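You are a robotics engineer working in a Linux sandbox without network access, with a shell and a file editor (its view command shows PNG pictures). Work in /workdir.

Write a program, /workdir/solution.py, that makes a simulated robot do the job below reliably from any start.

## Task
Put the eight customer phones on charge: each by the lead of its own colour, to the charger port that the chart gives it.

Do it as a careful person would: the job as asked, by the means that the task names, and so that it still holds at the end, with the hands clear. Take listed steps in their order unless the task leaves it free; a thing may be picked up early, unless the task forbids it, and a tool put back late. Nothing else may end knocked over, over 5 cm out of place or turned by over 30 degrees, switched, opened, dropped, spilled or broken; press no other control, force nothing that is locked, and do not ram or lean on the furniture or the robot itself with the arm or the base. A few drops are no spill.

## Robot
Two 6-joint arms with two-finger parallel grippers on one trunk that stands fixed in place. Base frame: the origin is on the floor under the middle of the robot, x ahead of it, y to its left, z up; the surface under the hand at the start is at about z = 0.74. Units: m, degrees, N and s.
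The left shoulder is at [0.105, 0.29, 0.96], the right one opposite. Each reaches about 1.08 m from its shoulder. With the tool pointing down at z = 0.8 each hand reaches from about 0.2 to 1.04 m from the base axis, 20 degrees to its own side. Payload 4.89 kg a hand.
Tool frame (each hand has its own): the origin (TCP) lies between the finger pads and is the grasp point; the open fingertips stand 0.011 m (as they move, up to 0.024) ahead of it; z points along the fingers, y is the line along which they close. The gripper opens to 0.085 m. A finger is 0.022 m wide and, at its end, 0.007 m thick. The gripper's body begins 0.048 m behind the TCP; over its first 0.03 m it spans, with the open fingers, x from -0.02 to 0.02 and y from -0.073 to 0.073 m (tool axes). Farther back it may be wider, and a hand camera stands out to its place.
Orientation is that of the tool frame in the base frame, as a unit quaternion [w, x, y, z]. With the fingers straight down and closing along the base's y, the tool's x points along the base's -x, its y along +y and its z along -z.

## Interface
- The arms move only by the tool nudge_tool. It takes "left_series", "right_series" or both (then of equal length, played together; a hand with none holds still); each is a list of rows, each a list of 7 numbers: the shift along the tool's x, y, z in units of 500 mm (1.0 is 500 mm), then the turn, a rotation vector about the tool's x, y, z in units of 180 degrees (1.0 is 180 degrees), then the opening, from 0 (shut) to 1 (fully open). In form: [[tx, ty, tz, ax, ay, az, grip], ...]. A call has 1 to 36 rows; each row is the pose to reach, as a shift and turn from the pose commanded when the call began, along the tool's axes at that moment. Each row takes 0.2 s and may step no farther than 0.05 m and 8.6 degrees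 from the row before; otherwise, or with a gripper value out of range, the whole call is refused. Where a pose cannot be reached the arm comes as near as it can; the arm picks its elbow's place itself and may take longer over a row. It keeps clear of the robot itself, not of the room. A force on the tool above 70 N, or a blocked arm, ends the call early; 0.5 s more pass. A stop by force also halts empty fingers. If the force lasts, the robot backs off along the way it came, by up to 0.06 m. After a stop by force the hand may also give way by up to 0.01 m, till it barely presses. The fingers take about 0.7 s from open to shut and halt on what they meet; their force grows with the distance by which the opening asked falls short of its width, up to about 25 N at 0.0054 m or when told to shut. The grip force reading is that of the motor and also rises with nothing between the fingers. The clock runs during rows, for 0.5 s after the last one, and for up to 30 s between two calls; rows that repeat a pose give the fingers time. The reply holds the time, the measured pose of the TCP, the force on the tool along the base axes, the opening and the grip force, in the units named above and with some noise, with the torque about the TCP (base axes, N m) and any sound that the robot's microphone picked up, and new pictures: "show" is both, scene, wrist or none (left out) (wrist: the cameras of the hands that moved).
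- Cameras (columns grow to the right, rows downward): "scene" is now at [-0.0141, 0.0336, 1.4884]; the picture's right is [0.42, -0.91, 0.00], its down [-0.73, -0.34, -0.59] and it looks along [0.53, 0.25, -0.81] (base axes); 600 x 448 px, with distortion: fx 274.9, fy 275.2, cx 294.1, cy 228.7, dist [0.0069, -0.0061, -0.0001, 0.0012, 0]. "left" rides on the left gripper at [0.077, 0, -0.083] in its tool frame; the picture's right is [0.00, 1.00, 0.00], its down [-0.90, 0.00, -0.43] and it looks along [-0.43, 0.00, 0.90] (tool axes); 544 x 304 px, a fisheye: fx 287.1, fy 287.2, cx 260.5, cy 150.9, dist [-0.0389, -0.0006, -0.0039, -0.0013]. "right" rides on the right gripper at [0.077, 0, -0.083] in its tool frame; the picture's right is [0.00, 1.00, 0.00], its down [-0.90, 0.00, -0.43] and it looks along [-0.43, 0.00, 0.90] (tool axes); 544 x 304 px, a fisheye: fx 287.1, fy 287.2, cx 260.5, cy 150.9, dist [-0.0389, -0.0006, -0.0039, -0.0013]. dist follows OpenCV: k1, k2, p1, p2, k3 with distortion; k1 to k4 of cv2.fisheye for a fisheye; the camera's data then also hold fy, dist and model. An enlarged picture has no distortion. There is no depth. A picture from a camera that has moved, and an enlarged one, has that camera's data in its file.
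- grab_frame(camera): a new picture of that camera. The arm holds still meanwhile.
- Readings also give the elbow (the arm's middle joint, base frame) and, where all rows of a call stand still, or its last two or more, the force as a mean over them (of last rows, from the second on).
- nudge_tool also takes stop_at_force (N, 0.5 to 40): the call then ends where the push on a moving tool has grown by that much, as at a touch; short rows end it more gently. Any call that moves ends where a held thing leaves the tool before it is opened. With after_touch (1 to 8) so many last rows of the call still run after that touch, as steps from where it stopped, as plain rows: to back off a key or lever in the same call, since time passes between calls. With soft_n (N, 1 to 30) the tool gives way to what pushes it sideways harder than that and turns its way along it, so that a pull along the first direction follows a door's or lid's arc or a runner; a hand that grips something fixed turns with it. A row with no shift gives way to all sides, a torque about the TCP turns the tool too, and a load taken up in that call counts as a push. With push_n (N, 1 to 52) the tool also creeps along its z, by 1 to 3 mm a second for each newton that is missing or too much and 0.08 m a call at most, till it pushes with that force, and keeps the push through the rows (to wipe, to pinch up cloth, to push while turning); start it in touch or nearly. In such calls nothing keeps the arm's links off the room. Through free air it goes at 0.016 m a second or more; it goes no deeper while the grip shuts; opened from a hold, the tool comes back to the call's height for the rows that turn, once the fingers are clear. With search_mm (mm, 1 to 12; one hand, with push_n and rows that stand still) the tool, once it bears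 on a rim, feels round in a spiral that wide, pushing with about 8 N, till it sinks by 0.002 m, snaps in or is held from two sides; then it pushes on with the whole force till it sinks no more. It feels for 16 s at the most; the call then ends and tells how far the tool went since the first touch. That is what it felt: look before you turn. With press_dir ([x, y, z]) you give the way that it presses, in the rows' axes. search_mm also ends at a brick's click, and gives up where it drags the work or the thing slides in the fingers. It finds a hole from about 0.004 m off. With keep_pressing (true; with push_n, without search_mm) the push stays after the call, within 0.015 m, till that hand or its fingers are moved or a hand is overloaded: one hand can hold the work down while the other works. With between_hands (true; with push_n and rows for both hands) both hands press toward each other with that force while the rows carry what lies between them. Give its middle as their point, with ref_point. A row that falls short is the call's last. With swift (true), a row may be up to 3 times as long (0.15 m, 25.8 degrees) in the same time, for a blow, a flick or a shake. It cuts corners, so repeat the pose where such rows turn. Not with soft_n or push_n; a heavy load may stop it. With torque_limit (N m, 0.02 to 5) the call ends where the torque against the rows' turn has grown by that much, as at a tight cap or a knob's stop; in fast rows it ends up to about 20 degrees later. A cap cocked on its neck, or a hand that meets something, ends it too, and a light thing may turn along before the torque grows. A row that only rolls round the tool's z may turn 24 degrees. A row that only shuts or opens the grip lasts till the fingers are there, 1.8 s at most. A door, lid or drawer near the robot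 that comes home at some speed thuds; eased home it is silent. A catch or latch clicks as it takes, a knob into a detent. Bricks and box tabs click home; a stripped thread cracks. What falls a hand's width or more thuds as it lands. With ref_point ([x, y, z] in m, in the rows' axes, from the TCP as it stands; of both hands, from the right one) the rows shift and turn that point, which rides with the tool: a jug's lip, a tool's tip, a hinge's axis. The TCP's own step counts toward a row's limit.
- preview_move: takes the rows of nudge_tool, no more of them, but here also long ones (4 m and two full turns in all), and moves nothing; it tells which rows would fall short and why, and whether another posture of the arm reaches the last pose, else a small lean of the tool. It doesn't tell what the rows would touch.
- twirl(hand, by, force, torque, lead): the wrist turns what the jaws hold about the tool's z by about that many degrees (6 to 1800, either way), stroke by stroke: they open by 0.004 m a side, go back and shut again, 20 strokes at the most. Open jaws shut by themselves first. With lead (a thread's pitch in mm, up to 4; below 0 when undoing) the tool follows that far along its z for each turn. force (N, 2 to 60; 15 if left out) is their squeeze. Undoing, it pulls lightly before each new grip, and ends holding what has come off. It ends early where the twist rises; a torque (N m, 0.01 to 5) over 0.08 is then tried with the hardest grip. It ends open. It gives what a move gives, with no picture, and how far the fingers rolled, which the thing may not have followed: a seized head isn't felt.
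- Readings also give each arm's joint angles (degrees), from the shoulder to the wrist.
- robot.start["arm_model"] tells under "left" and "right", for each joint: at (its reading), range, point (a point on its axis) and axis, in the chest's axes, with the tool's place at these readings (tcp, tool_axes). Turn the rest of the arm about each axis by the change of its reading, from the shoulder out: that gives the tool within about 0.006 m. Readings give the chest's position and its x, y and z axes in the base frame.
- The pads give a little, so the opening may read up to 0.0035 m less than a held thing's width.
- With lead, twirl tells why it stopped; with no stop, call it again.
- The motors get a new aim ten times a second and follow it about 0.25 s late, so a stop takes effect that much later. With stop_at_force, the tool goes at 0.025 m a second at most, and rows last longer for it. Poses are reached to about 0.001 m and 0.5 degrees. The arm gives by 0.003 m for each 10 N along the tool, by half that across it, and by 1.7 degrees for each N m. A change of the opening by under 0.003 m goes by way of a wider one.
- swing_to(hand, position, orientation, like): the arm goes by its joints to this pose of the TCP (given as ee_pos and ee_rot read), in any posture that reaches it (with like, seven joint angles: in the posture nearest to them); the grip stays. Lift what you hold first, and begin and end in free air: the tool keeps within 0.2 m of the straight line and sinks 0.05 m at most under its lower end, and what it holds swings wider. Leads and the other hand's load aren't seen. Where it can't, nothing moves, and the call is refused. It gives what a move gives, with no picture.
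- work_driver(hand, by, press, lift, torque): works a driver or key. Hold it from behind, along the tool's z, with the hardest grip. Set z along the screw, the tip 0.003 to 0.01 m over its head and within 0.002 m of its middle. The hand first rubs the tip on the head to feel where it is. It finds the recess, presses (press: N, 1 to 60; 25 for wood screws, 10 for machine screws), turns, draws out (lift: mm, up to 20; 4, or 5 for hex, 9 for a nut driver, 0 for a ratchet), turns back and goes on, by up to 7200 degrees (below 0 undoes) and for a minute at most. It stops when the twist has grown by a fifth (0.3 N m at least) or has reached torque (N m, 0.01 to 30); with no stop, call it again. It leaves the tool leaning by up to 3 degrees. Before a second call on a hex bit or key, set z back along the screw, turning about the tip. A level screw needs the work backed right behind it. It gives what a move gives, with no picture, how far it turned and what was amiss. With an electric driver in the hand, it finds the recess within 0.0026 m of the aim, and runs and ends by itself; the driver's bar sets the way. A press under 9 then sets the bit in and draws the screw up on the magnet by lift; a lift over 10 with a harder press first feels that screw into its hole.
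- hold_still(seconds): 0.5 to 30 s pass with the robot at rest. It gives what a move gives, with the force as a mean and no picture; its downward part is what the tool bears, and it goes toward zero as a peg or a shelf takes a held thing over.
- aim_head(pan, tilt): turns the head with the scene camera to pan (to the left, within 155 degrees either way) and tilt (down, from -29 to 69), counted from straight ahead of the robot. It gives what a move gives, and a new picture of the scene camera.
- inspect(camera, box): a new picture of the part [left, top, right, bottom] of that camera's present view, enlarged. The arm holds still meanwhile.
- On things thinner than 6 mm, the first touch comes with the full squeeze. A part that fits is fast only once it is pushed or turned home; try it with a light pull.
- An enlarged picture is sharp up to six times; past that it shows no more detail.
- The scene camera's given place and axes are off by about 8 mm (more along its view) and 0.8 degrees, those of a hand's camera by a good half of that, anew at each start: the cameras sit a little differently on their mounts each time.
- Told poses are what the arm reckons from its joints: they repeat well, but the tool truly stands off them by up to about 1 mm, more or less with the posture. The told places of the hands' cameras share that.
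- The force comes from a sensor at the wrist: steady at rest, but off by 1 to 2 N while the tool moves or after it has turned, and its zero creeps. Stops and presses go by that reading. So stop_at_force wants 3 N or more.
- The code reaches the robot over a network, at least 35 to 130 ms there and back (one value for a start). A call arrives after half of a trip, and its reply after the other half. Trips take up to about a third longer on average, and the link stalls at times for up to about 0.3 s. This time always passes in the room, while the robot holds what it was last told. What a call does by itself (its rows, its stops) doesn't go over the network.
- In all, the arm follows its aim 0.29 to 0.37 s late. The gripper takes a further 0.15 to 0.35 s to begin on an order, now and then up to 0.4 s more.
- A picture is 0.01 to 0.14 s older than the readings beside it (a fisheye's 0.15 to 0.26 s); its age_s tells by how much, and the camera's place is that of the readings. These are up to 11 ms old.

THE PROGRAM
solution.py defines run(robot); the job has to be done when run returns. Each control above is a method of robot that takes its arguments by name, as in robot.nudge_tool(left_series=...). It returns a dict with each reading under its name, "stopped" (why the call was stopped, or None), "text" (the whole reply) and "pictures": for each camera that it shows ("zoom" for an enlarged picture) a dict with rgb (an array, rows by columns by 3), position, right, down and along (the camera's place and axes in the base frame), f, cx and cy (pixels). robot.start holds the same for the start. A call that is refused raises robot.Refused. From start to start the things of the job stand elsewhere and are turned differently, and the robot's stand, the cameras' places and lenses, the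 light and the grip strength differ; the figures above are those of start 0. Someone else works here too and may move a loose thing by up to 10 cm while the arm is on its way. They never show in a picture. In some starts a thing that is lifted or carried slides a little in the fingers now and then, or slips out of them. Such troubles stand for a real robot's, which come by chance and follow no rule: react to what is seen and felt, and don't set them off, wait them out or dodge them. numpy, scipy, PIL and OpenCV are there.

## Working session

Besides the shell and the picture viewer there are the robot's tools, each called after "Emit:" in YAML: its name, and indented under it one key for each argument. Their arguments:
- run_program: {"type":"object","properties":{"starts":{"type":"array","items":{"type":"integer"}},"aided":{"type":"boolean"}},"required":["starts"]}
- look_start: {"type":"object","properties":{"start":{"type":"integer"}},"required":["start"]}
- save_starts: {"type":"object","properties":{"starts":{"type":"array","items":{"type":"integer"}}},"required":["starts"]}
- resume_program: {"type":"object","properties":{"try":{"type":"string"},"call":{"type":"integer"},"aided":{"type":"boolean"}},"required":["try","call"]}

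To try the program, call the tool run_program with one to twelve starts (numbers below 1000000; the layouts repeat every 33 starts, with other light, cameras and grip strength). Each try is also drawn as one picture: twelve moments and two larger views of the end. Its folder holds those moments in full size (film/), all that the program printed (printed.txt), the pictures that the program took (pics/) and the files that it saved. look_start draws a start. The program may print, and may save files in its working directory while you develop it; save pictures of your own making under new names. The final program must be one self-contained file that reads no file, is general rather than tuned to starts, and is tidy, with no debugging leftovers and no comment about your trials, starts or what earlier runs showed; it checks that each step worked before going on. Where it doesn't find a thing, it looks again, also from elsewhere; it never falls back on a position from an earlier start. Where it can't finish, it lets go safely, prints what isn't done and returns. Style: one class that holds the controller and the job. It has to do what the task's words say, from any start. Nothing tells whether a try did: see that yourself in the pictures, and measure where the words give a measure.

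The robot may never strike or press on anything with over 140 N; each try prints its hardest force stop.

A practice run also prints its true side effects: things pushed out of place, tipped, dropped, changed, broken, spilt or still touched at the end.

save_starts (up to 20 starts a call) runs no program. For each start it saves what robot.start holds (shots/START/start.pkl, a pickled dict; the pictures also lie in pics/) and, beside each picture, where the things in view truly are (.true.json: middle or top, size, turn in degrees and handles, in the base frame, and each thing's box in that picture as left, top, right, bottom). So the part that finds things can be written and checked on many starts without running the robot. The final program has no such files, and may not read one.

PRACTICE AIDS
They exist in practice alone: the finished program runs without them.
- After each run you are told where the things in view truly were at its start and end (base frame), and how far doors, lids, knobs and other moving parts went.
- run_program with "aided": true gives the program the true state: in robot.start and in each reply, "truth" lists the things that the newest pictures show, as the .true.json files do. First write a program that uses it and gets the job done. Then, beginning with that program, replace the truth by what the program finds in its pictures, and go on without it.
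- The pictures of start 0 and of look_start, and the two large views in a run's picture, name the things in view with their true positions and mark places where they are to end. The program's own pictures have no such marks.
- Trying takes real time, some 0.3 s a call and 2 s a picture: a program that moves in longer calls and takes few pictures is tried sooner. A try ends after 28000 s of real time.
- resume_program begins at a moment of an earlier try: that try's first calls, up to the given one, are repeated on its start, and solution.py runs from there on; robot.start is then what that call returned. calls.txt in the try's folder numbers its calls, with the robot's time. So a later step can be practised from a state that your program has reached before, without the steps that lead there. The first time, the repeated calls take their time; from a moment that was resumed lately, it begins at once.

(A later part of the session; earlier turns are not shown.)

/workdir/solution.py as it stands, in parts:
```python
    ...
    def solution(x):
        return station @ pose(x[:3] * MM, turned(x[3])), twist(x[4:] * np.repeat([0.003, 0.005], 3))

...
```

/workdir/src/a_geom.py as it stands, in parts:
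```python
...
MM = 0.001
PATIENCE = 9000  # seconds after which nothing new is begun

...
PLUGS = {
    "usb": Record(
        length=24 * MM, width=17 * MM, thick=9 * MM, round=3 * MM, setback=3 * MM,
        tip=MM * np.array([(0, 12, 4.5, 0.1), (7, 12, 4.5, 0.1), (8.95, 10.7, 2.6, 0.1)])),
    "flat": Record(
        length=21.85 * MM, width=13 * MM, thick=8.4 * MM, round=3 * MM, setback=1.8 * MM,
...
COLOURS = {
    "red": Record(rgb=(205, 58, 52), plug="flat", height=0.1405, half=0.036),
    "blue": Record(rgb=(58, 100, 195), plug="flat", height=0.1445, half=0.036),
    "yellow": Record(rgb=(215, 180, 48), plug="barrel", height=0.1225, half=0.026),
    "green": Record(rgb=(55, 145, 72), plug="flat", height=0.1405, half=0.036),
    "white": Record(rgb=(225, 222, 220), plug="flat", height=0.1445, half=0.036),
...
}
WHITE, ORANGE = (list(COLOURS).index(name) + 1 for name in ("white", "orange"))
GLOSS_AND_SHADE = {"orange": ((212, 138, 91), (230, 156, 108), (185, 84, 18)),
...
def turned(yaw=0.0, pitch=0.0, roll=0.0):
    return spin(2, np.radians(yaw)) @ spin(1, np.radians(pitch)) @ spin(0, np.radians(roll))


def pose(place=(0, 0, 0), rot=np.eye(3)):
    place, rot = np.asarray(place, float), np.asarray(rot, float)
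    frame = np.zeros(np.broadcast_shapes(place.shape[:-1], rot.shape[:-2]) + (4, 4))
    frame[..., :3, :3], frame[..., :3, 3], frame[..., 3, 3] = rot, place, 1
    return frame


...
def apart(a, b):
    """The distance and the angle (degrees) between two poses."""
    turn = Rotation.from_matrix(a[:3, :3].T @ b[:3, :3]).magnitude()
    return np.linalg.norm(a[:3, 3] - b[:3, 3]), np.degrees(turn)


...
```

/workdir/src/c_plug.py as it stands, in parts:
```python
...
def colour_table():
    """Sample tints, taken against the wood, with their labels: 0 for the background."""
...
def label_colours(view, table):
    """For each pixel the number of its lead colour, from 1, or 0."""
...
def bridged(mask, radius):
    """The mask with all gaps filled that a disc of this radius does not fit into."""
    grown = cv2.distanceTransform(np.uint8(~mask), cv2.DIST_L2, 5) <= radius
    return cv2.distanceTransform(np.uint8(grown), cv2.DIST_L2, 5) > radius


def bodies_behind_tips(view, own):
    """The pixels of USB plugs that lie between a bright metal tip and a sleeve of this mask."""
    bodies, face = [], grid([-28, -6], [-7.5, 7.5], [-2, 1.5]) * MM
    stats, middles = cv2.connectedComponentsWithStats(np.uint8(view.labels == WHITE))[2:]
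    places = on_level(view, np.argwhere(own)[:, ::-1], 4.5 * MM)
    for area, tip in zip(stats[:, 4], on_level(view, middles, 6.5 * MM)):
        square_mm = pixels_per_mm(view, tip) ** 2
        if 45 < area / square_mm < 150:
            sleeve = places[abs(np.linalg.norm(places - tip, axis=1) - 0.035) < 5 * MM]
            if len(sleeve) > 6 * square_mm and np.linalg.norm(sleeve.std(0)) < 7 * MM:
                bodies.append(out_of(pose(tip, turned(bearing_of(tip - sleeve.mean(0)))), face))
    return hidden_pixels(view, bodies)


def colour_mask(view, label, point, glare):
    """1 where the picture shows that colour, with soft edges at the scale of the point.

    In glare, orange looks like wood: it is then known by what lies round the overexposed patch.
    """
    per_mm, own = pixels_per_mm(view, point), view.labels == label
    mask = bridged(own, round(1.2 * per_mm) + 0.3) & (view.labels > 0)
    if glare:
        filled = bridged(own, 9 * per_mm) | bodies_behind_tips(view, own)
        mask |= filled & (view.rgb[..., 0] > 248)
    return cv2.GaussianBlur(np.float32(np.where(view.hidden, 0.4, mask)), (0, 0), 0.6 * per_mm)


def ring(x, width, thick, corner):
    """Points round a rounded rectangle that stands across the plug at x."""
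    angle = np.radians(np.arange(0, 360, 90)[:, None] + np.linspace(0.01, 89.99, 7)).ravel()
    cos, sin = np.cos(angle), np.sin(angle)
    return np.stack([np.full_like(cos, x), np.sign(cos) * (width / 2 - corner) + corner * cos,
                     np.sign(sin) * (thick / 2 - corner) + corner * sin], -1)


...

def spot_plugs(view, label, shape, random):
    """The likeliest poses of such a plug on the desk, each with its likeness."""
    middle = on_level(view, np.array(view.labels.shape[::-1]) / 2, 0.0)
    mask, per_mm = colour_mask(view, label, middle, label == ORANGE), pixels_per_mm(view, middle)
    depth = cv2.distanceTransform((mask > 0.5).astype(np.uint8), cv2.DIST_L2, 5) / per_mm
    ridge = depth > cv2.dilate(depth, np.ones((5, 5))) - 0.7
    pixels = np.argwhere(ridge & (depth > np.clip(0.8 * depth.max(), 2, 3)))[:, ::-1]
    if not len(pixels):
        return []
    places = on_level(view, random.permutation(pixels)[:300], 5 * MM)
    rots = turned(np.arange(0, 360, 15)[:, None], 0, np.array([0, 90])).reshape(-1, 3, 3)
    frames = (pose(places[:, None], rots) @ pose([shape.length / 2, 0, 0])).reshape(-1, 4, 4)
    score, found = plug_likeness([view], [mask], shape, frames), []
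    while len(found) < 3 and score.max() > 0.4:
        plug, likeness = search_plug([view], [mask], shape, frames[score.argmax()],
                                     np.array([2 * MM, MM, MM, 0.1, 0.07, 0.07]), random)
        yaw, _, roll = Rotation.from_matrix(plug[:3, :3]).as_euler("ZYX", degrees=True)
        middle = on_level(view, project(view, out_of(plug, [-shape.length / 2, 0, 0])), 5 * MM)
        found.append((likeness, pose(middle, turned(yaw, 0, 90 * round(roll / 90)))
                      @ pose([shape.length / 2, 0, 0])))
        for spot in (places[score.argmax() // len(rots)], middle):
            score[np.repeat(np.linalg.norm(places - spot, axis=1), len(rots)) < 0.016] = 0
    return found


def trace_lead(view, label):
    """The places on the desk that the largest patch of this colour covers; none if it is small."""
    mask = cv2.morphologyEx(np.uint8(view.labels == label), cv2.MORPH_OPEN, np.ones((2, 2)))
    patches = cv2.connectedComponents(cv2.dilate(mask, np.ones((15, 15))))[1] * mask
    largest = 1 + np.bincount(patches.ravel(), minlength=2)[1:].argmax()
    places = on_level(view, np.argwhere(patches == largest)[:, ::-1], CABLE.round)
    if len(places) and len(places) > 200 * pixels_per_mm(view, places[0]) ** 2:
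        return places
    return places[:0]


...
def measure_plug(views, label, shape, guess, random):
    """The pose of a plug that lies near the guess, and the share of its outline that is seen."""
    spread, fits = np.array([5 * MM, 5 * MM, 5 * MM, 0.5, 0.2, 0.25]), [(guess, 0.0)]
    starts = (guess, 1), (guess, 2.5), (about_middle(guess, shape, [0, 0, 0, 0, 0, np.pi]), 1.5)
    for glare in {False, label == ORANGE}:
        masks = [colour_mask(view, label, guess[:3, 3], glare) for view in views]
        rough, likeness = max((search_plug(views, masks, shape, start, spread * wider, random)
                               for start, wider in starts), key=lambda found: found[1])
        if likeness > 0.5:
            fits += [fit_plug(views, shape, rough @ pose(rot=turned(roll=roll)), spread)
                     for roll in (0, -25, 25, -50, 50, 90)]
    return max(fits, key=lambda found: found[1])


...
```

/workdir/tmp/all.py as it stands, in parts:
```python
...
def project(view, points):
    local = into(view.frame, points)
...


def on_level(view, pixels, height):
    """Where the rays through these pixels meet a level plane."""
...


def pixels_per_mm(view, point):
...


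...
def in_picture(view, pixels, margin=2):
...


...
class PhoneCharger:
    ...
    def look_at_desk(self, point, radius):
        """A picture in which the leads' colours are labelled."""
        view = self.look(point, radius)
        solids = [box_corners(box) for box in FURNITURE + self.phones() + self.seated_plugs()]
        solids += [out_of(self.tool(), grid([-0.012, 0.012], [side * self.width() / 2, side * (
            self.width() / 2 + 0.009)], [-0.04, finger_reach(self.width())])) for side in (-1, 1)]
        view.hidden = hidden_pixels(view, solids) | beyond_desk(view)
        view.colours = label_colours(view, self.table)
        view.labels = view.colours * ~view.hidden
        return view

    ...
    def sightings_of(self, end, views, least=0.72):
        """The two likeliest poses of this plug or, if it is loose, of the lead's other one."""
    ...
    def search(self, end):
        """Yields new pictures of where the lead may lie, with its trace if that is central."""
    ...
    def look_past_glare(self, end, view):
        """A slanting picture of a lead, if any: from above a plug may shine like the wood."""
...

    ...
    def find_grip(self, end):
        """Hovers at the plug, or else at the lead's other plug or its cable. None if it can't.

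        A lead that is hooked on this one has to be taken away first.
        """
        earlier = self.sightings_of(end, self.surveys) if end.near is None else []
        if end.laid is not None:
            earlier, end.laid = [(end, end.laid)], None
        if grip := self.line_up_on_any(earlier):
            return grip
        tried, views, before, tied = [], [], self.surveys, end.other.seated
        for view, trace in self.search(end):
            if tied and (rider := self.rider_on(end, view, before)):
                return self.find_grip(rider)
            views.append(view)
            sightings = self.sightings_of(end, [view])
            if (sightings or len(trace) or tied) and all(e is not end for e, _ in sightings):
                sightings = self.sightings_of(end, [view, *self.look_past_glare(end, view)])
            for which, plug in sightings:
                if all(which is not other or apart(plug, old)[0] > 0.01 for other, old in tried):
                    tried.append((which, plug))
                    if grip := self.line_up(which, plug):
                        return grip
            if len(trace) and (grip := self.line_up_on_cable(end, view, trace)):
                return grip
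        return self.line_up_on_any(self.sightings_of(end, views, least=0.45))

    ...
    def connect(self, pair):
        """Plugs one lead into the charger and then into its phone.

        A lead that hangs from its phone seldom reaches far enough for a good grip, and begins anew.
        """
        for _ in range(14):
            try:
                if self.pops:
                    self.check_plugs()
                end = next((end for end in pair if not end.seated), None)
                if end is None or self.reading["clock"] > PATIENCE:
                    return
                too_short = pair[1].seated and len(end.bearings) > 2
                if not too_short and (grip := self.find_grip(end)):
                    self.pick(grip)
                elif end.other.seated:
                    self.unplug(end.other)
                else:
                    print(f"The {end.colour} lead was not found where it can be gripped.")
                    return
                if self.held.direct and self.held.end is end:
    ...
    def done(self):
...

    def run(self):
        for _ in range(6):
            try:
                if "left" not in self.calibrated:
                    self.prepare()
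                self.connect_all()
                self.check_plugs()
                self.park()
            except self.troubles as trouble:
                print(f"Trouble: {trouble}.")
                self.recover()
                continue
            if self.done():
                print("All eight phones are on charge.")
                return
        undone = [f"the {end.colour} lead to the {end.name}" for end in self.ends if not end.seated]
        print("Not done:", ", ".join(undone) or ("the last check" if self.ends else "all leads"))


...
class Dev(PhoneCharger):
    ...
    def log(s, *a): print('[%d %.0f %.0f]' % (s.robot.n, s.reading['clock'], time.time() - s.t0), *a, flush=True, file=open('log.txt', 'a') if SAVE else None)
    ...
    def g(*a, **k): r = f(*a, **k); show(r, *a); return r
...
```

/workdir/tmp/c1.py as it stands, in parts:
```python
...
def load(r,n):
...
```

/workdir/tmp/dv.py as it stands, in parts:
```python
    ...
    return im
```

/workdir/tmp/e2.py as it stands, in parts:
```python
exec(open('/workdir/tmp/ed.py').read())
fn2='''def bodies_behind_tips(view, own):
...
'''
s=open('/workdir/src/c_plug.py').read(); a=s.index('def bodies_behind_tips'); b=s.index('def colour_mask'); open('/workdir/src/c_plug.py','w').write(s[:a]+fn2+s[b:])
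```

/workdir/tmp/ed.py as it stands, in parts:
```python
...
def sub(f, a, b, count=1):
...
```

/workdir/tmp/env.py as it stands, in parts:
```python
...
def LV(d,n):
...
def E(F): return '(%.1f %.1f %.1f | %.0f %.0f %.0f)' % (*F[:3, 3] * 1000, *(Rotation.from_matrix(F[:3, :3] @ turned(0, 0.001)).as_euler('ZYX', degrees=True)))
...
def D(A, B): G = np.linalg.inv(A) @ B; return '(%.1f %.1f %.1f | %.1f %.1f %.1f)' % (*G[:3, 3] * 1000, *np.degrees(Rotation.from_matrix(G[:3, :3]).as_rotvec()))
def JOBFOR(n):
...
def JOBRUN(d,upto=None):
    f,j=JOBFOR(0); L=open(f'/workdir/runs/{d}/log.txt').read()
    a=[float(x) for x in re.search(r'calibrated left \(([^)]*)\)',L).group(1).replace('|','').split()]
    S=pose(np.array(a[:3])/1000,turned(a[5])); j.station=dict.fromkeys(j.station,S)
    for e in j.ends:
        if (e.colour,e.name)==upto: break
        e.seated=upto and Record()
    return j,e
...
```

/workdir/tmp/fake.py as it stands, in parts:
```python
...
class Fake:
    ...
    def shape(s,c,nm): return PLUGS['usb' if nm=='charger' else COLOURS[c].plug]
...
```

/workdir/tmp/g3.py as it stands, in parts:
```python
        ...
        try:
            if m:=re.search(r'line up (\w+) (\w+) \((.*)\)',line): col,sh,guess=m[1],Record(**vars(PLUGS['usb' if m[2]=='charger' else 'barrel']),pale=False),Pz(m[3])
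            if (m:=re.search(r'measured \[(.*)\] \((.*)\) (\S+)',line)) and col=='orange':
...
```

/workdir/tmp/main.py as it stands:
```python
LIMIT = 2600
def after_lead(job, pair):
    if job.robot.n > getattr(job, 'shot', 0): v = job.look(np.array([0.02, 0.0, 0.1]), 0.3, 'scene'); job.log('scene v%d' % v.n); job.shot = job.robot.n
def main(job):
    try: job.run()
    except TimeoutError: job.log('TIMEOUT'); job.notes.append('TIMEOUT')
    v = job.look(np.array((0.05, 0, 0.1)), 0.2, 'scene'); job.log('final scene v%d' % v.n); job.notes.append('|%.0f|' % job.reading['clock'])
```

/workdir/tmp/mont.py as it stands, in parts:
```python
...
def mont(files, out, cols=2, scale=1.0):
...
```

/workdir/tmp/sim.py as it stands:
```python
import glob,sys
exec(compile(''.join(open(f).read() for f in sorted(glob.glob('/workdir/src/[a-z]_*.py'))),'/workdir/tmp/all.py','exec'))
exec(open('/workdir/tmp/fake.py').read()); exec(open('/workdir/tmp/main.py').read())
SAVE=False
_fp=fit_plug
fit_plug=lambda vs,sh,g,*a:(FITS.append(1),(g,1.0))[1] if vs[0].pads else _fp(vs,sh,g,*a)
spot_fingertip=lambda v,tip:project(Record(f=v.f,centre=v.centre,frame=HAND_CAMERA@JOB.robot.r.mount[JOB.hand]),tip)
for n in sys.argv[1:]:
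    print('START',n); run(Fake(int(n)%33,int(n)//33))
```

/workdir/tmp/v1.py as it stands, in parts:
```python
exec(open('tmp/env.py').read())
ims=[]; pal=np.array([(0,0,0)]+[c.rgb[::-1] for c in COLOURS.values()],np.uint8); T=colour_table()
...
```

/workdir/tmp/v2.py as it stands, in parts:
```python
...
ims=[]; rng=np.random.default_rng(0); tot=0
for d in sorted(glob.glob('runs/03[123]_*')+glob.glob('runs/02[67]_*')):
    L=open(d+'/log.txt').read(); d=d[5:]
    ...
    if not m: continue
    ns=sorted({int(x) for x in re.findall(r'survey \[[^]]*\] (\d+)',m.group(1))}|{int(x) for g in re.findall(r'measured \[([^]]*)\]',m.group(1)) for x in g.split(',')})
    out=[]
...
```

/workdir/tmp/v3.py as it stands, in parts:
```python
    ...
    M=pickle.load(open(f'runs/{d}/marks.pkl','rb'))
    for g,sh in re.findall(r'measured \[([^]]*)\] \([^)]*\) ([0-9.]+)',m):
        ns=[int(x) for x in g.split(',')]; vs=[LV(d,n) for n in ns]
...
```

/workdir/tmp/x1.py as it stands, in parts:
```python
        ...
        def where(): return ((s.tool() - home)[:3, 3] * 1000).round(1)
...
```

View /workdir/tmp/a.png

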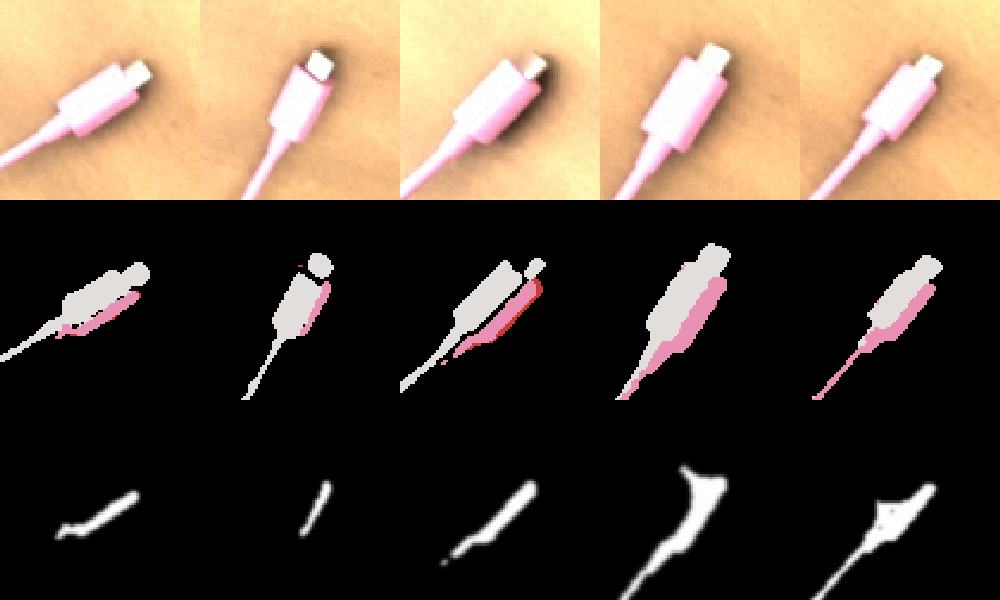

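```bash
cd /workdir; grep -n "pale" src/[a-y]_*.py | cut -c1-140; cat > tmp/e3.py <<'E'
exec(open('/workdir/tmp/ed.py').read())
sub('a_geom','WHITE, ORANGE = (list(COLOURS).index(name) + 1 for name in ("white", "orange"))','WHITE, ORANGE, PINK = (list(COLOURS).index(name) + 1 for name in ("white", "orange", "pink"))')
sub('a_geom','PATIENCE = 9000','PATIENCE = 3000')
sub('c_plug','''def bodies_behind_tips(view, own):''','''def unbleached(view, labels, per_mm):
    """The labels with overexposed pink told from white, by the pink of its shaded side."""
    bleached, pink = (labels == WHITE) & (view.rgb[..., 0] > 248), labels == PINK
    shaded = cv2.blur(np.float32(pink), (round(8 * per_mm),) * 2) * pink > 0.14
    reached = ndimage.binary_dilation(shaded, np.ones((3, 3)), round(15 * per_mm),
                                      bridged(bleached | pink, 2 * per_mm))
    return np.where(bleached & reached, PINK, labels)


def bodies_behind_tips(view, own):''')
sub('e_main','view.labels = view.colours * ~view.hidden','view.labels = unbleached(view, view.colours * ~view.hidden, pixels_per_mm(view, point))')
sub('e_main','''if (sightings or len(trace) or tied) and all(e is not end for e, _ in sightings):''','''if sightings[0][0] is not end if sightings else len(trace) or tied:''')
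sub('e_main','len(end.bearings) > 2','len(end.bearings) > 8')
sub('e_main','''        A lead that hangs from its phone seldom reaches far enough for a good grip, and begins anew.''','''        A lead that hangs from its phone, and never lies well enough for that, has to begin anew.''')
sub('e_main','''                print("All eight phones are on charge.")
                return
''','''                print("All eight phones are on charge.")
                return
            if self.reading["clock"] > PATIENCE:
                break
''')
E
python tmp/e3.py; cat > tmp/v4.py <<'E'
exec(open('tmp/env.py').read())
ims=[]; tot=0; pal=np.array([(0,0,0)]+[c.rgb[::-1] for c in COLOURS.values()],np.uint8); T=0
for d in sorted(glob.glob('runs/03[123]_*')+glob.glob('runs/02[67]_*')):
  L=open(d+'/log.txt').read(); d=d[5:]
  for col in ('white','pink'):
    m=re.search(r'===== %s(.*?)((DONE|FAILED) %s|TimeoutE)'%(col,col),L,re.S)
    if not m: continue
    ns=sorted({int(x) for x in re.findall(r'survey \[[^]]*\] (\d+)',m.group(1))}|{int(x) for g in re.findall(r'measured \[([^]]*)\]',m.group(1)) for x in g.split(',')})
    for n in ns:
        v=LV(d,n); tot+=1; per=pixels_per_mm(v,on_level(v,np.array([272.,272]),0.0))
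        t=time.time(); new=unbleached(v,v.labels,per); T=max(T,time.time()-t); b=new!=v.labels
        dt=cv2.distanceTransform(np.uint8(b),2,5)/per
        if dt.max()>(2.5 if col=='white' else 4.6):
            y,x=np.unravel_index(dt.argmax(),dt.shape); r=int(25*per)
            two=[cv2.resize(cv2.copyMakeBorder(im,r,r,r,r,0)[y:y+2*r,x:x+2*r],(90,90),interpolation=cv2.INTER_AREA) for im in (v.rgb[...,::-1].astype(np.uint8),pal[new])]
            im=np.vstack(two); cv2.putText(im,col[0]+d[9:]+':%d'%n,(2,100),0,.4,(0,255,0),1); ims.append(im)
print(tot,len(ims),T,new.dtype); mont(ims[:64],'tmp/a.png',16,1)
E
python tmp/v4.py
```

```text
src/c_plug.py:155:        outer += [(end + shape.pale * shape.tip[-1, 0], s * half) for s in (-0.6, -0.2, 0.2, 0.6)]
src/e_main.py:406:                           shape=Record(**vars(PLUGS[plug]), pale=colour == "white"), near=None,
879 1 0.02687382698059082 uint8
```

View /workdir/tmp/a.png

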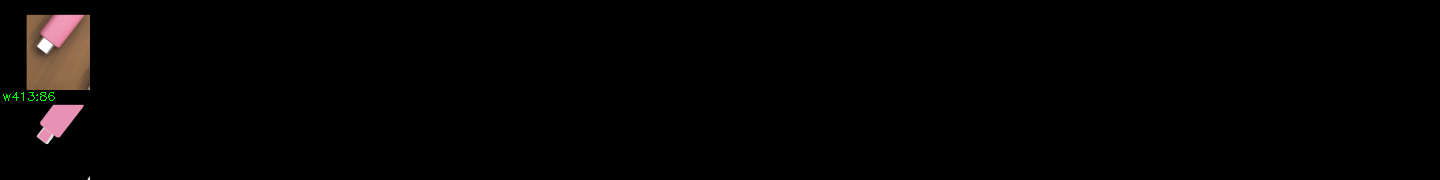

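```bash
cd /workdir; cat > tmp/v5.py <<'E'
exec(open('tmp/env.py').read())
rng=np.random.default_rng(0)
def relabel(v): v.labels=unbleached(v,v.labels,pixels_per_mm(v,on_level(v,np.array([272.,272]),0.0))); return v
for n in (156,157,158,159,160,161):
    v=relabel(LV('033_start429',n))
    print(n,*[' '.join('%.2f%s'%(q,E(F)) for q,F in spot_plugs(v,PINK,Record(**vars(PLUGS['flat']),pale=p),rng)[:1]) for p in (False,True)],len(trace_lead(v,PINK)),sep='  ')
k=0
for d in sorted(glob.glob('runs/03[123]_*')):
    L=open(d+'/log.txt').read(); d=d[5:]
    m=re.search(r'===== pink(.*?)((DONE|FAILED) pink|END seated)',L,re.S)
    if not m: continue
    M=pickle.load(open(f'runs/{d}/marks.pkl','rb'))
    for g,sh in re.findall(r'measured \[([^]]*)\] \([^)]*\) ([0-9.]+)',m.group(1)):
        ns=[int(x) for x in g.split(',')]; vs=[LV(d,n) for n in ns]; old=[v.labels for v in vs]; vs=[relabel(v) for v in vs]
        if sum((o!=v.labels).sum() for o,v in zip(old,vs))<300: continue
        mk=[k for k in M if k[0]==ns][0]; out=[]
        for p in (False,True):
            P,s=measure_plug(vs,PINK,Record(**{**mk[1],'pale':p}),mk[2],rng); out.append('%.2f %.1fmm'%(s,apart(P,mk[2])[0]*1000))
        print(d[9:],ns,'w%.0f'%(mk[1]['width']*1000),sh,*out,sep='  ')
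E
python tmp/v5.py
```

```text
156  0.72(-114.0 -118.2 5.0 | 1 0 0)  0.87(-136.1 -118.0 5.0 | 178 0 0)  705
157  0.87(-139.1 -117.3 5.0 | 176 0 90)  0.94(-135.6 -119.0 5.0 | -177 0 90)  533
158  0.77(-135.4 -117.9 5.0 | 172 0 0)  0.82(-135.4 -117.9 5.0 | 172 0 0)  800
159  0.83(-136.7 -118.7 5.0 | 177 0 0)  0.94(-136.4 -118.6 5.0 | 177 0 0)  1274
160  0.77(-137.1 -117.4 5.0 | 175 0 0)  0.91(-137.4 -117.7 5.0 | 177 0 0)  933
161  0.81(-136.4 -119.4 5.0 | -175 0 90)  0.95(-136.8 -119.0 5.0 | -177 0 90)  1042
400  [102, 103]  w17  0.82  0.82 0.0mm  0.82 0.0mm
400  [111, 112]  w13  0.94  0.94 0.0mm  0.94 0.0mm
402  [146, 147]  w17  0.94  0.94 0.0mm  0.94 0.0mm
402  [150, 151]  w13  0.97  0.97 0.0mm  0.97 0.0mm
403  [101, 102]  w13  0.96  0.96 0.0mm  0.96 0.0mm
404  [123, 124]  w13  0.95  0.95 0.0mm  0.95 0.0mm
406  [116, 117]  w13  0.96  0.96 0.0mm  0.96 0.0mm
407  [127, 128]  w13  0.95  0.95 0.0mm  0.95 0.0mm
411  [176, 177]  w13  0.94  0.94 0.0mm  0.94 0.0mm
183  [129, 130]  w17  0.93  0.93 0.0mm  0.93 0.0mm
183  [135, 136]  w13  0.96  0.96 0.0mm  0.96 0.0mm
193  [178, 179]  w13  0.91  0.91 0.0mm  0.91 0.0mm
407  [116, 117]  w13  0.95  0.95 0.0mm  0.95 0.0mm
411  [163, 164]  w13  0.96  0.96 0.0mm  0.96 0.0mm
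413  [121, 122]  w17  0.81  0.81 0.0mm  0.81 0.0mm
413  [126, 127]  w13  0.96  0.63 4.2mm  0.96 0.0mm
414  [106, 107]  w17  0.94  0.94 0.0mm  0.94 0.0mm
414  [110, 111]  w13  0.96  0.96 0.0mm  0.96 0.0mm
415  [112, 113]  w13  0.93  0.93 0.0mm  0.93 0.0mm
416  [113, 114]  w17  0.90  0.90 0.0mm  0.90 0.0mm
416  [121, 122]  w13  0.96  0.96 0.0mm  0.96 0.0mm
416  [121, 122, 123]  w13  0.97  0.97 0.0mm  0.97 0.0mm
416  [125, 126]  w13  0.98  0.98 0.0mm  0.98 0.0mm
416  [128, 129, 130]  w13  0.97  0.97 0.0mm  0.97 0.0mm
419  [102, 103]  w13  0.97  0.97 0.0mm  0.97 0.0mm
420  [109, 110]  w13  0.98  0.98 0.0mm  0.98 0.0mm
423  [114, 115]  w13  0.97  0.97 0.0mm  0.97 0.0mm
424  [133, 134]  w13  0.95  0.95 0.0mm  0.95 0.0mm
425  [105, 106]  w13  0.95  0.95 0.0mm  0.95 0.0mm
426  [102, 103]  w13  0.96  0.96 0.0mm  0.96 0.0mm
427  [122, 123]  w17  0.95  0.72 1.6mm  0.95 0.0mm
429  [153, 154]  w17  0.94  0.94 0.0mm  0.94 0.0mm
429  [168, 169]  w17  0.96  0.96 0.0mm  0.96 0.0mm
429  [168, 169, 170]  w17  0.96  0.96 0.0mm  0.96 0.0mm
```

```bash
cd /workdir; cat > tmp/e4.py <<'E'
exec(open('/workdir/tmp/ed.py').read())
sub('e_main','''                           shape=Record(**vars(PLUGS[plug]), pale=colour == "white"), near=None,
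                           laid=None, bearings=[],
''','''                           shape=Record(**vars(PLUGS[plug]), pale=label in (WHITE, PINK)),
                           near=None, laid=None, bearings=[],
''')
E
python tmp/e4.py; cat > tmp/v6.py <<'E'
exec(open('tmp/env.py').read())
import collections
f,j=JOBFOR(0); T=colour_table(); res=collections.defaultdict(list); bad=[]
dirs=sorted(glob.glob('runs/03[123]_*'))[int(sys.argv[1])::2]
for d in dirs:
    L=open(d+'/log.txt').read().split('\n'); d=d[5:]; last=None; cur=None; seen=set()
    for l in L:
        if m:=re.search(r'survey \[[^]]*\] (\d+)',l): last=int(m.group(1)); cur=None
        elif ' lay out' in l or 'PUSH' in l or 'TROUBLE' in l: last=None
        elif m:=re.search(r'line up (\w+) (\w+)',l): cur=m.groups()
        elif (m:=re.search(r'measured \[[^]]*\] \(([^)]*)\) ([0-9.]+)',l)) and last and cur and float(m.group(2))>.85 and cur not in seen:
            seen.add(cur); a=[float(x) for x in m.group(1).replace('|','').split()]; end=[e for e in j.ends if (e.colour,e.name)==cur][0]
            v=LV(d,last); base=v.rgb.copy(); g=np.median(base[~v.hidden][:,1]); end.other.seated=end.name=='phone'; end.seated=None
            if not in_picture(v,project(v,np.array(a[:3])/1000),25): continue
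            for name,gain in (('same',1),('bright',215/g),('dark',70/g)):
                v.rgb=np.clip(base*gain,0,255).astype(np.float32); v.labels=unbleached(v,label_colours(v,T)*~v.hidden,1.3)
                s=j.sightings_of(end,[v]); ok=any(w is end and np.linalg.norm(p[:2,3]*1000-a[:2])<10 for w,p in s)
                res[cur[0],name].append(ok)
                if not ok: bad.append((name,cur,d,last,a[:3],gain))
            last=None
for c in COLOURS: print(c,*['%s %d/%d'%(n,sum(res[c,n]),len(res[c,n])) for n in ('same','bright','dark')])
pickle.dump(bad,open('tmp/bad%s.pkl'%sys.argv[1],'wb'))
E
export OMP_NUM_THREADS=1 OPENBLAS_NUM_THREADS=1; (timeout 550 python tmp/v6.py 0 > tmp/o0.txt 2>&1 &  timeout 550 python tmp/v6.py 1 > tmp/o1.txt 2>&1; wait); paste tmp/o0.txt tmp/o1.txt
```

```text
red same 36/36 bright 27/36 dark 36/36	red same 36/36 bright 31/36 dark 36/36
blue same 22/22 bright 19/22 dark 22/22	blue same 20/20 bright 19/20 dark 20/20
yellow same 18/19 bright 6/19 dark 18/19	yellow same 20/20 bright 10/20 dark 19/20
green same 19/19 bright 19/19 dark 19/19	green same 20/20 bright 20/20 dark 19/20
white same 24/24 bright 24/24 dark 24/24	white same 22/22 bright 22/22 dark 22/22
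orange same 25/25 bright 12/25 dark 21/25	orange same 27/27 bright 12/27 dark 20/27
purple same 29/29 bright 27/29 dark 29/29	purple same 26/26 bright 24/26 dark 26/26
pink same 24/24 bright 22/24 dark 23/24	pink same 22/22 bright 22/22 dark 20/22
```

```bash
cd /workdir; cat > tmp/v7.py <<'E'
exec(open('tmp/env.py').read())
T=colour_table(); pal=np.array([(0,0,0)]+[c.rgb[::-1] for c in COLOURS.values()],np.uint8)
if len(sys.argv)>1:
  G=[]
  for d in sorted(glob.glob('runs/03[123]_*')+glob.glob('runs/02[67]_*')):
    L=open(d+'/log.txt').read(); ns=[int(x) for x in re.findall(r'survey \[[^]]*\] (\d+)',L)][::3]
    G.append(int(np.median([np.median((v:=LV(d[5:],n)).rgb[~v.hidden][:,1]) for n in ns])))
  print(sorted(G))
bad=pickle.load(open('tmp/bad0.pkl','rb'))+pickle.load(open('tmp/bad1.pkl','rb')); ims=[]
for c,k in (('red',8),('yellow',10),('orange',8),('blue',3),('purple',3)):
    for name,cur,d,n,a,gain in [b for b in bad if b[0]=='bright' and b[1][0]==c][:k]:
        v=LV(d,n); v.rgb=np.clip(v.rgb*gain,0,255).astype(np.float32); lab=unbleached(v,label_colours(v,T)*~v.hidden,1.3)
        x,y=project(v,np.array(a)/1000).astype(int); r=42
        two=[cv2.resize(cv2.copyMakeBorder(im,r,r,r,r,0)[y:y+2*r,x:x+2*r],(96,96),interpolation=cv2.INTER_AREA) for im in (v.rgb[...,::-1].astype(np.uint8),pal[lab])]
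        ims.append(np.vstack(two))
mont(ims,'tmp/a.png',16,1)
E
python tmp/v7.py 1
```

```text
[87, 89, 90, 92, 94, 97, 97, 100, 103, 103, 104, 105, 106, 107, 108, 108, 109, 110, 111, 111, 111, 112, 112, 112, 112, 113, 114, 116, 117, 119, 119, 120, 121, 122, 122, 123, 127, 127, 129, 131, 132, 133, 134, 135, 135, 136, 136, 138, 139, 141, 142, 143, 143, 148, 149, 152, 156, 166, 170, 182]
```

View /workdir/tmp/a.png

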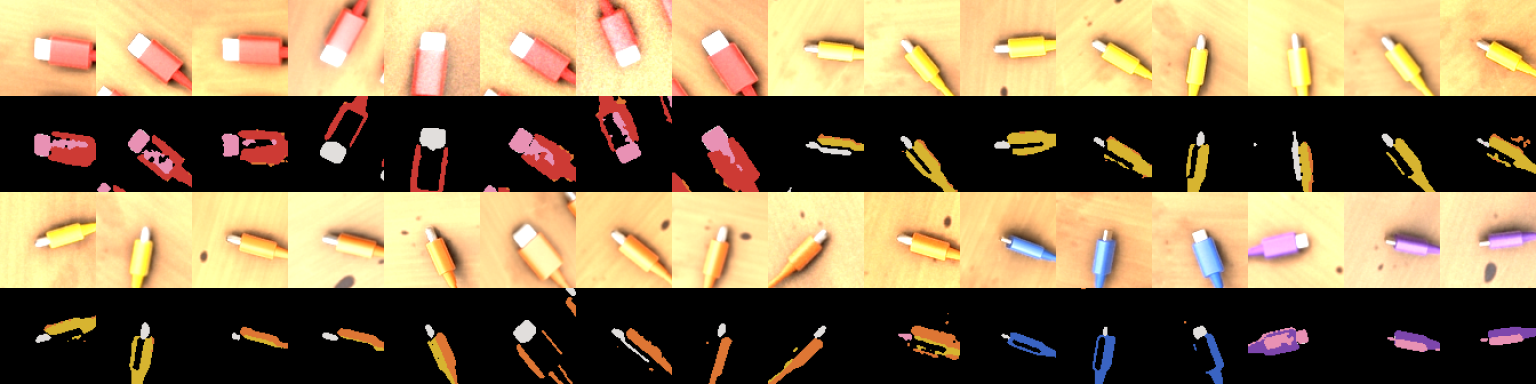

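```bash
cd /workdir; cp -r src tmp/src_v16b; grep -n "colour_mask\|ORANGE" src/[a-y]_*.py | cut -c1-120; cat > tmp/e5.py <<'E'
exec(open('/workdir/tmp/ed.py').read())
s=open('/workdir/src/c_plug.py').read()
def rep(name,nxt,new):
    global s
    a=s.index('def '+name+'('); b=s.index('def '+nxt+'('); s=s[:a]+new+'\n\n'+s[b:]
rep('colour_mask','ring','''def colour_mask(view, label, point, glare):
    """1 where the picture shows that colour, with soft edges at the scale of the point.

    In glare a colour is lost, and is only known by what lies round the overexposed patch.
    """
    per_mm, own = pixels_per_mm(view, point), view.labels == label
    mask = bridged(own, round(1.2 * per_mm) + 0.3) & (view.labels > 0)
    if glare:
        filled = bridged(own, 9 * per_mm) | bodies_behind_tips(view, own)
        mask |= filled & (view.rgb.max(-1) > 248)
    return cv2.GaussianBlur(np.float32(np.where(view.hidden, 0.4, mask)), (0, 0), 0.6 * per_mm)


def mask_sets(views, label, point):
    """A mask for each picture, and a second such set if glare makes a difference."""
    plain, filled = ([colour_mask(view, label, point, glare) for view in views]
                     for glare in (False, label not in PALE))
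    differ = any((more - less).max() > 0.9 for more, less in zip(filled, plain))
    return [plain, filled] if differ else [plain]
''')
rep('spot_plugs','trace_lead','''def plugs_in_mask(view, mask, per_mm, shape, random):
    """Up to three poses of such a plug on the thickest parts of a mask, each with its likeness."""
    depth = cv2.distanceTransform((mask > 0.5).astype(np.uint8), cv2.DIST_L2, 5) / per_mm
'''+s[s.index('    ridge = depth > cv2.dilate'):s.index('def trace_lead(')].rstrip()+'''


def spot_plugs(view, label, shape, random):
    """The likeliest poses of such a plug on the desk, each with its likeness."""
    middle, found = on_level(view, np.array(view.labels.shape[::-1]) / 2, 0.0), []
    for masks in mask_sets([view], label, middle):
        found += plugs_in_mask(view, masks[0], pixels_per_mm(view, middle), shape, random)
    return [(likeness, plug) for likeness, plug in found
            if not any(rival > likeness and apart(plug, other)[0] < 0.03 for rival, other in found)]
''')
s=s.replace('''    for glare in {False, label == ORANGE}:
        masks = [colour_mask(view, label, guess[:3, 3], glare) for view in views]
''','''    for masks in mask_sets(views, label, guess[:3, 3]):
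''').replace('np.uint8(view.labels == WHITE))[2:]','np.uint8(view.colours == WHITE))[2:]')
open('/workdir/src/c_plug.py','w').write(s)
sub('a_geom','WHITE, ORANGE, PINK = (list(COLOURS).index(name) + 1 for name in ("white", "orange", "pink"))','WHITE, PINK = PALE = [list(COLOURS).index(name) + 1 for name in ("white", "pink")]')
sub('e_main','pale=label in (WHITE, PINK)','pale=label in PALE')
E
python tmp/e5.py; sed -i 's/v.labels=unbleached(v,label_colours(v,T)\*~v.hidden,1.3)/v.colours=label_colours(v,T); v.labels=unbleached(v,v.colours*~v.hidden,1.3)/; s/res\[cur\[0\],name\].append(ok)/res[cur[0],name].append(ok); res[cur[0],name+"1"].append(bool(s) and s[0][0] is end and np.linalg.norm(s[0][1][:2,3]*1000-a[:2])<10)/; s/for n in (.same.,.bright.,.dark.)\])/for n in ("same","same1","bright","dark")])/' tmp/v6.py
export OMP_NUM_THREADS=1 OPENBLAS_NUM_THREADS=1; (timeout 550 python tmp/v6.py 0 > tmp/o0.txt 2>&1 &  timeout 550 python tmp/v6.py 1 > tmp/o1.txt 2>&1; wait); paste tmp/o0.txt tmp/o1.txt
```

```text
src/a_geom.py:76:WHITE, ORANGE, PINK = (list(COLOURS).index(name) + 1 for name in ("white", "orange", "pink"))
src/c_plug.py:76:def colour_mask(view, label, point, glare):
src/c_plug.py:190:    mask, per_mm = colour_mask(view, label, middle, label == ORANGE), pixels_per_mm(view, middle)
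src/c_plug.py:288:    for glare in {False, label == ORANGE}:
src/c_plug.py:289:        masks = [colour_mask(view, label, guess[:3, 3], glare) for view in views]
red same 36/36 same1 36/36 bright 36/36 dark 36/36	red same 36/36 same1 36/36 bright 34/36 dark 36/36
blue same 22/22 same1 22/22 bright 22/22 dark 22/22	blue same 20/20 same1 20/20 bright 19/20 dark 20/20
yellow same 18/19 same1 18/19 bright 15/19 dark 18/19	yellow same 19/20 same1 19/20 bright 16/20 dark 19/20
green same 19/19 same1 19/19 bright 19/19 dark 19/19	green same 20/20 same1 20/20 bright 19/20 dark 18/20
white same 24/24 same1 24/24 bright 24/24 dark 24/24	white same 22/22 same1 22/22 bright 22/22 dark 22/22
orange same 24/25 same1 24/25 bright 12/25 dark 20/25	orange same 27/27 same1 27/27 bright 11/27 dark 21/27
purple same 29/29 same1 29/29 bright 28/29 dark 29/29	purple same 26/26 same1 26/26 bright 25/26 dark 26/26
pink same 24/24 same1 24/24 bright 22/24 dark 23/24	pink same 22/22 same1 22/22 bright 22/22 dark 20/22
```

```bash
cd /workdir; cat > tmp/v8.py <<'E'
exec(open('tmp/env.py').read())
f,j=JOBFOR(0); T=colour_table(); pal=np.array([(0,0,0)]+[c.rgb[::-1] for c in COLOURS.values()],np.uint8)
bad=pickle.load(open('tmp/bad0.pkl','rb'))+pickle.load(open('tmp/bad1.pkl','rb')); ims=[]
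for name,cur,d,n,a,gain in [b for b in bad if b[0]=='same' or b[1][0]=='green']+[b for b in bad if b[0]=='dark' and b[1][0]=='orange'][:5]+[b for b in bad if b[0]=='bright' and b[1][0]=='orange'][:8]:
    v=LV(d,n); v.rgb=np.clip(v.rgb*gain,0,255).astype(np.float32); v.colours=label_colours(v,T); v.labels=lab=unbleached(v,v.colours*~v.hidden,1.3)
    end=[e for e in j.ends if (e.colour,e.name)==cur][0]
    print(name,*cur,d[9:],n,*['%.2f@%.0f'%(q,np.linalg.norm(p[:2,3]*1000-a[:2])) for q,p in spot_plugs(v,end.label,end.shape,j.random)])
    x,y=project(v,np.array(a)/1000).astype(int); r=50
    two=[cv2.resize(cv2.copyMakeBorder(im,r,r,r,r,0)[y:y+2*r,x:x+2*r],(100,100),interpolation=cv2.INTER_AREA) for im in (v.rgb[...,::-1].astype(np.uint8),pal[lab])]
    ims.append(np.vstack(two))
mont(ims,'tmp/a.png',11,1)
E
python tmp/v8.py
```

```text
same yellow charger 428 57 0.81@18 0.63@174 0.62@35
same orange charger 428 106 0.96@26 0.55@130
dark green charger 193 125 0.96@182 0.79@5
bright green phone 421 59 0.97@1
dark green phone 421 59 0.97@28
same yellow charger 429 59 0.71@2 0.64@181
dark orange phone 400 88 0.70@1
dark orange charger 402 121 0.68@7 0.70@277 0.57@35
dark orange charger 183 84
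dark orange phone 183 88 0.69@1
dark orange charger 428 106 0.95@26 0.49@39
bright orange phone 400 88
bright orange phone 406 96 0.50@135
bright orange phone 410 90 0.60@8
bright orange charger 183 84 0.91@37 0.70@3 0.68@122
bright orange phone 183 88 0.60@7 0.53@120
bright orange phone 407 91 0.68@2
bright orange phone 412 95 0.72@3
bright orange phone 414 83 0.67@6 0.58@61
```

View /workdir/tmp/a.png

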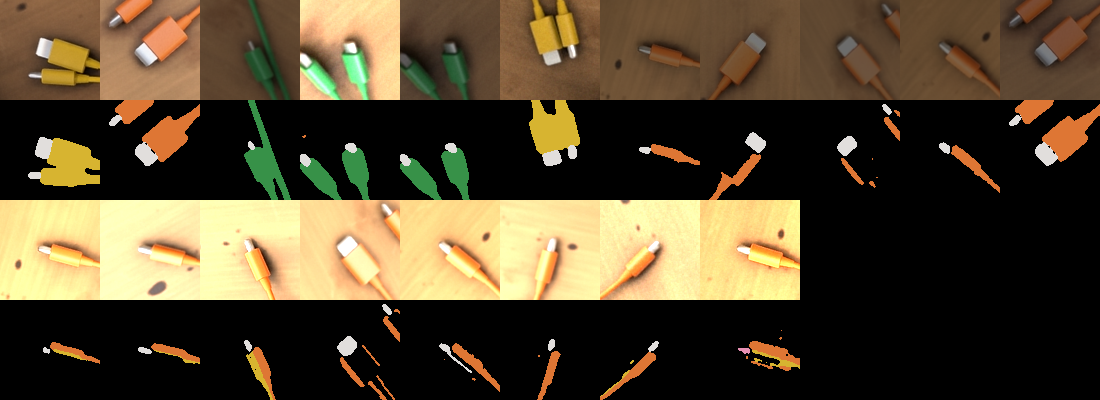

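```bash
cd /workdir; cat > tmp/e6.py <<'E'
exec(open('/workdir/tmp/ed.py').read())
sub('c_plug','apart(plug, other)[0] < 0.03 for rival','apart(plug, other)[0] < 0.01 for rival')
sub('e_main','''            if sightings[0][0] is not end if sightings else len(trace) or tied:
                sightings = self.sightings_of(end, [view, *self.look_past_glare(end, view)])
''','''            plain = sightings and sightings[0][0] is end
            if not plain and (sightings or len(trace) or tied):
                sightings = self.sightings_of(end, [view, *self.look_past_glare(end, view)], 0.6)
''')
E
python tmp/e6.py; awk 'length>100' src/[a-y]_*.py
export OMP_NUM_THREADS=1 OPENBLAS_NUM_THREADS=1; sed "s/,('bright',215\/g),('dark',70\/g))/,)/" tmp/v6.py > tmp/v6s.py; (timeout 250 python tmp/v6s.py 0 > tmp/o0.txt 2>&1 &  timeout 250 python tmp/v6s.py 1 > tmp/o1.txt 2>&1; wait); paste tmp/o0.txt tmp/o1.txt | sed 's/bright 0.0 dark 0.0//g'; timeout 400 python tmp/sim.py 8 > tmp/o.txt; tail -3 tmp/o.txt | cut -c1-300; grep -c Traceback tmp/o.txt
```

```text
red same 36/36 same1 36/36 	red same 36/36 same1 36/36 
blue same 22/22 same1 22/22 	blue same 20/20 same1 20/20 
yellow same 18/19 same1 18/19 	yellow same 19/20 same1 19/20 
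green same 19/19 same1 19/19 	green same 20/20 same1 20/20 
white same 24/24 same1 24/24 	white same 22/22 same1 22/22 
orange same 25/25 same1 25/25 	orange same 27/27 same1 27/27 
purple same 29/29 same1 29/29 	purple same 26/26 same1 26/26 
pink same 24/24 same1 24/24 	pink same 22/22 same1 22/22 
All eight phones are on charge.
[446 764 74] final scene v129
[446 764 74] END seated 16 pics 129 real 74 lay:reph lay:grph lay:orph lay:piph |764|
0
```

```bash
cd /workdir; cat > tmp/v9.py <<'E'
exec(open('tmp/env.py').read())
rng=np.random.default_rng(0); n=k=0; t0=time.time()
for d in sorted(glob.glob('runs/03[23]_*'))[int(sys.argv[1])::2][::-1]:
    if time.time()-t0>330: break
    L=open(d+'/log.txt').read().split('\n'); d=d[5:]; M=pickle.load(open(f'runs/{d}/marks.pkl','rb')); cur=None; done=set()
    for l in L:
        if m:=re.search(r'line up (\w+) (\w+) \(([^)]*)\)',l): cur=m.group(1); a=[float(x) for x in m.group(3).replace('|','').split()]; guess=pose(np.array(a[:3])/1000,turned(*a[3:]))
        elif (m:=re.search(r'measured \[([^]]*)\] \(([^)]*)\) ([0-9.]+)',l)) and m.group(1) not in done:
            done.add(m.group(1)); ns=[int(x) for x in m.group(1).split(',')]; mk=[q for q in M if q[0]==ns][0]; label=list(COLOURS).index(cur)+1; g=guess; guess=mk[2]
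            vs=[LV(d,i) for i in ns]
            for v in vs: v.labels=unbleached(v,v.labels,pixels_per_mm(v,g[:3,3]))
            n+=1
            if len(mask_sets(vs,label,g[:3,3]))<2: continue
            k+=1; P,s=measure_plug(vs,label,Record(**mk[1]),g,rng); old=float(m.group(3))
            if abs(s-old)>0.05 or apart(P,mk[2])[0]>0.001: print(d[9:],cur,ns,'w%.0f'%(mk[1]['width']*1000),old,'%.2f'%s,D(mk[2],P))
print(n,k)
E
export OMP_NUM_THREADS=1 OPENBLAS_NUM_THREADS=1; (timeout 500 python tmp/v9.py 0 > tmp/o0.txt 2>&1 &  timeout 500 python tmp/v9.py 1 > tmp/o1.txt 2>&1; wait); cat tmp/o0.txt tmp/o1.txt
```

```text
426 orange [128, 129] w17 0.47 0.44 (-6.8 0.7 1.7 | -165.9 -0.2 -1.7)
423 3
448 24
```

```bash
cd /workdir; rm -rf tmp/src_v17; cp -r src tmp/src_v17; cat src/[a-y]_*.py > solution.py; python - <<'E'
import ast,re,builtins
s=open('/workdir/solution.py').read(); t=ast.parse(s)
defs=[n.name for n in ast.walk(t) if isinstance(n,ast.FunctionDef)]+[x.id for n in t.body if isinstance(n,ast.Assign) for g in n.targets for x in ast.walk(g) if isinstance(x,ast.Name)]
print('unused',[d for d in defs if len(re.findall(r'\b'+d+r'\b',s))<2])
g={}; exec(s,g)
loc={x.id for x in ast.walk(t) if isinstance(x,ast.Name) and isinstance(x.ctx,ast.Store)}|{a.arg for a in ast.walk(t) if isinstance(a,ast.arg)}|set(defs)|{'trouble'}
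print('undefined',{x.id for x in ast.walk(t) if isinstance(x,ast.Name)}-set(g)-loc-set(dir(builtins)))
print(len(s.split('\n')), re.findall(r'open\(|pickle|truth',s))
E
```

```text
unused ['__init__']
undefined set()
1980 []
```

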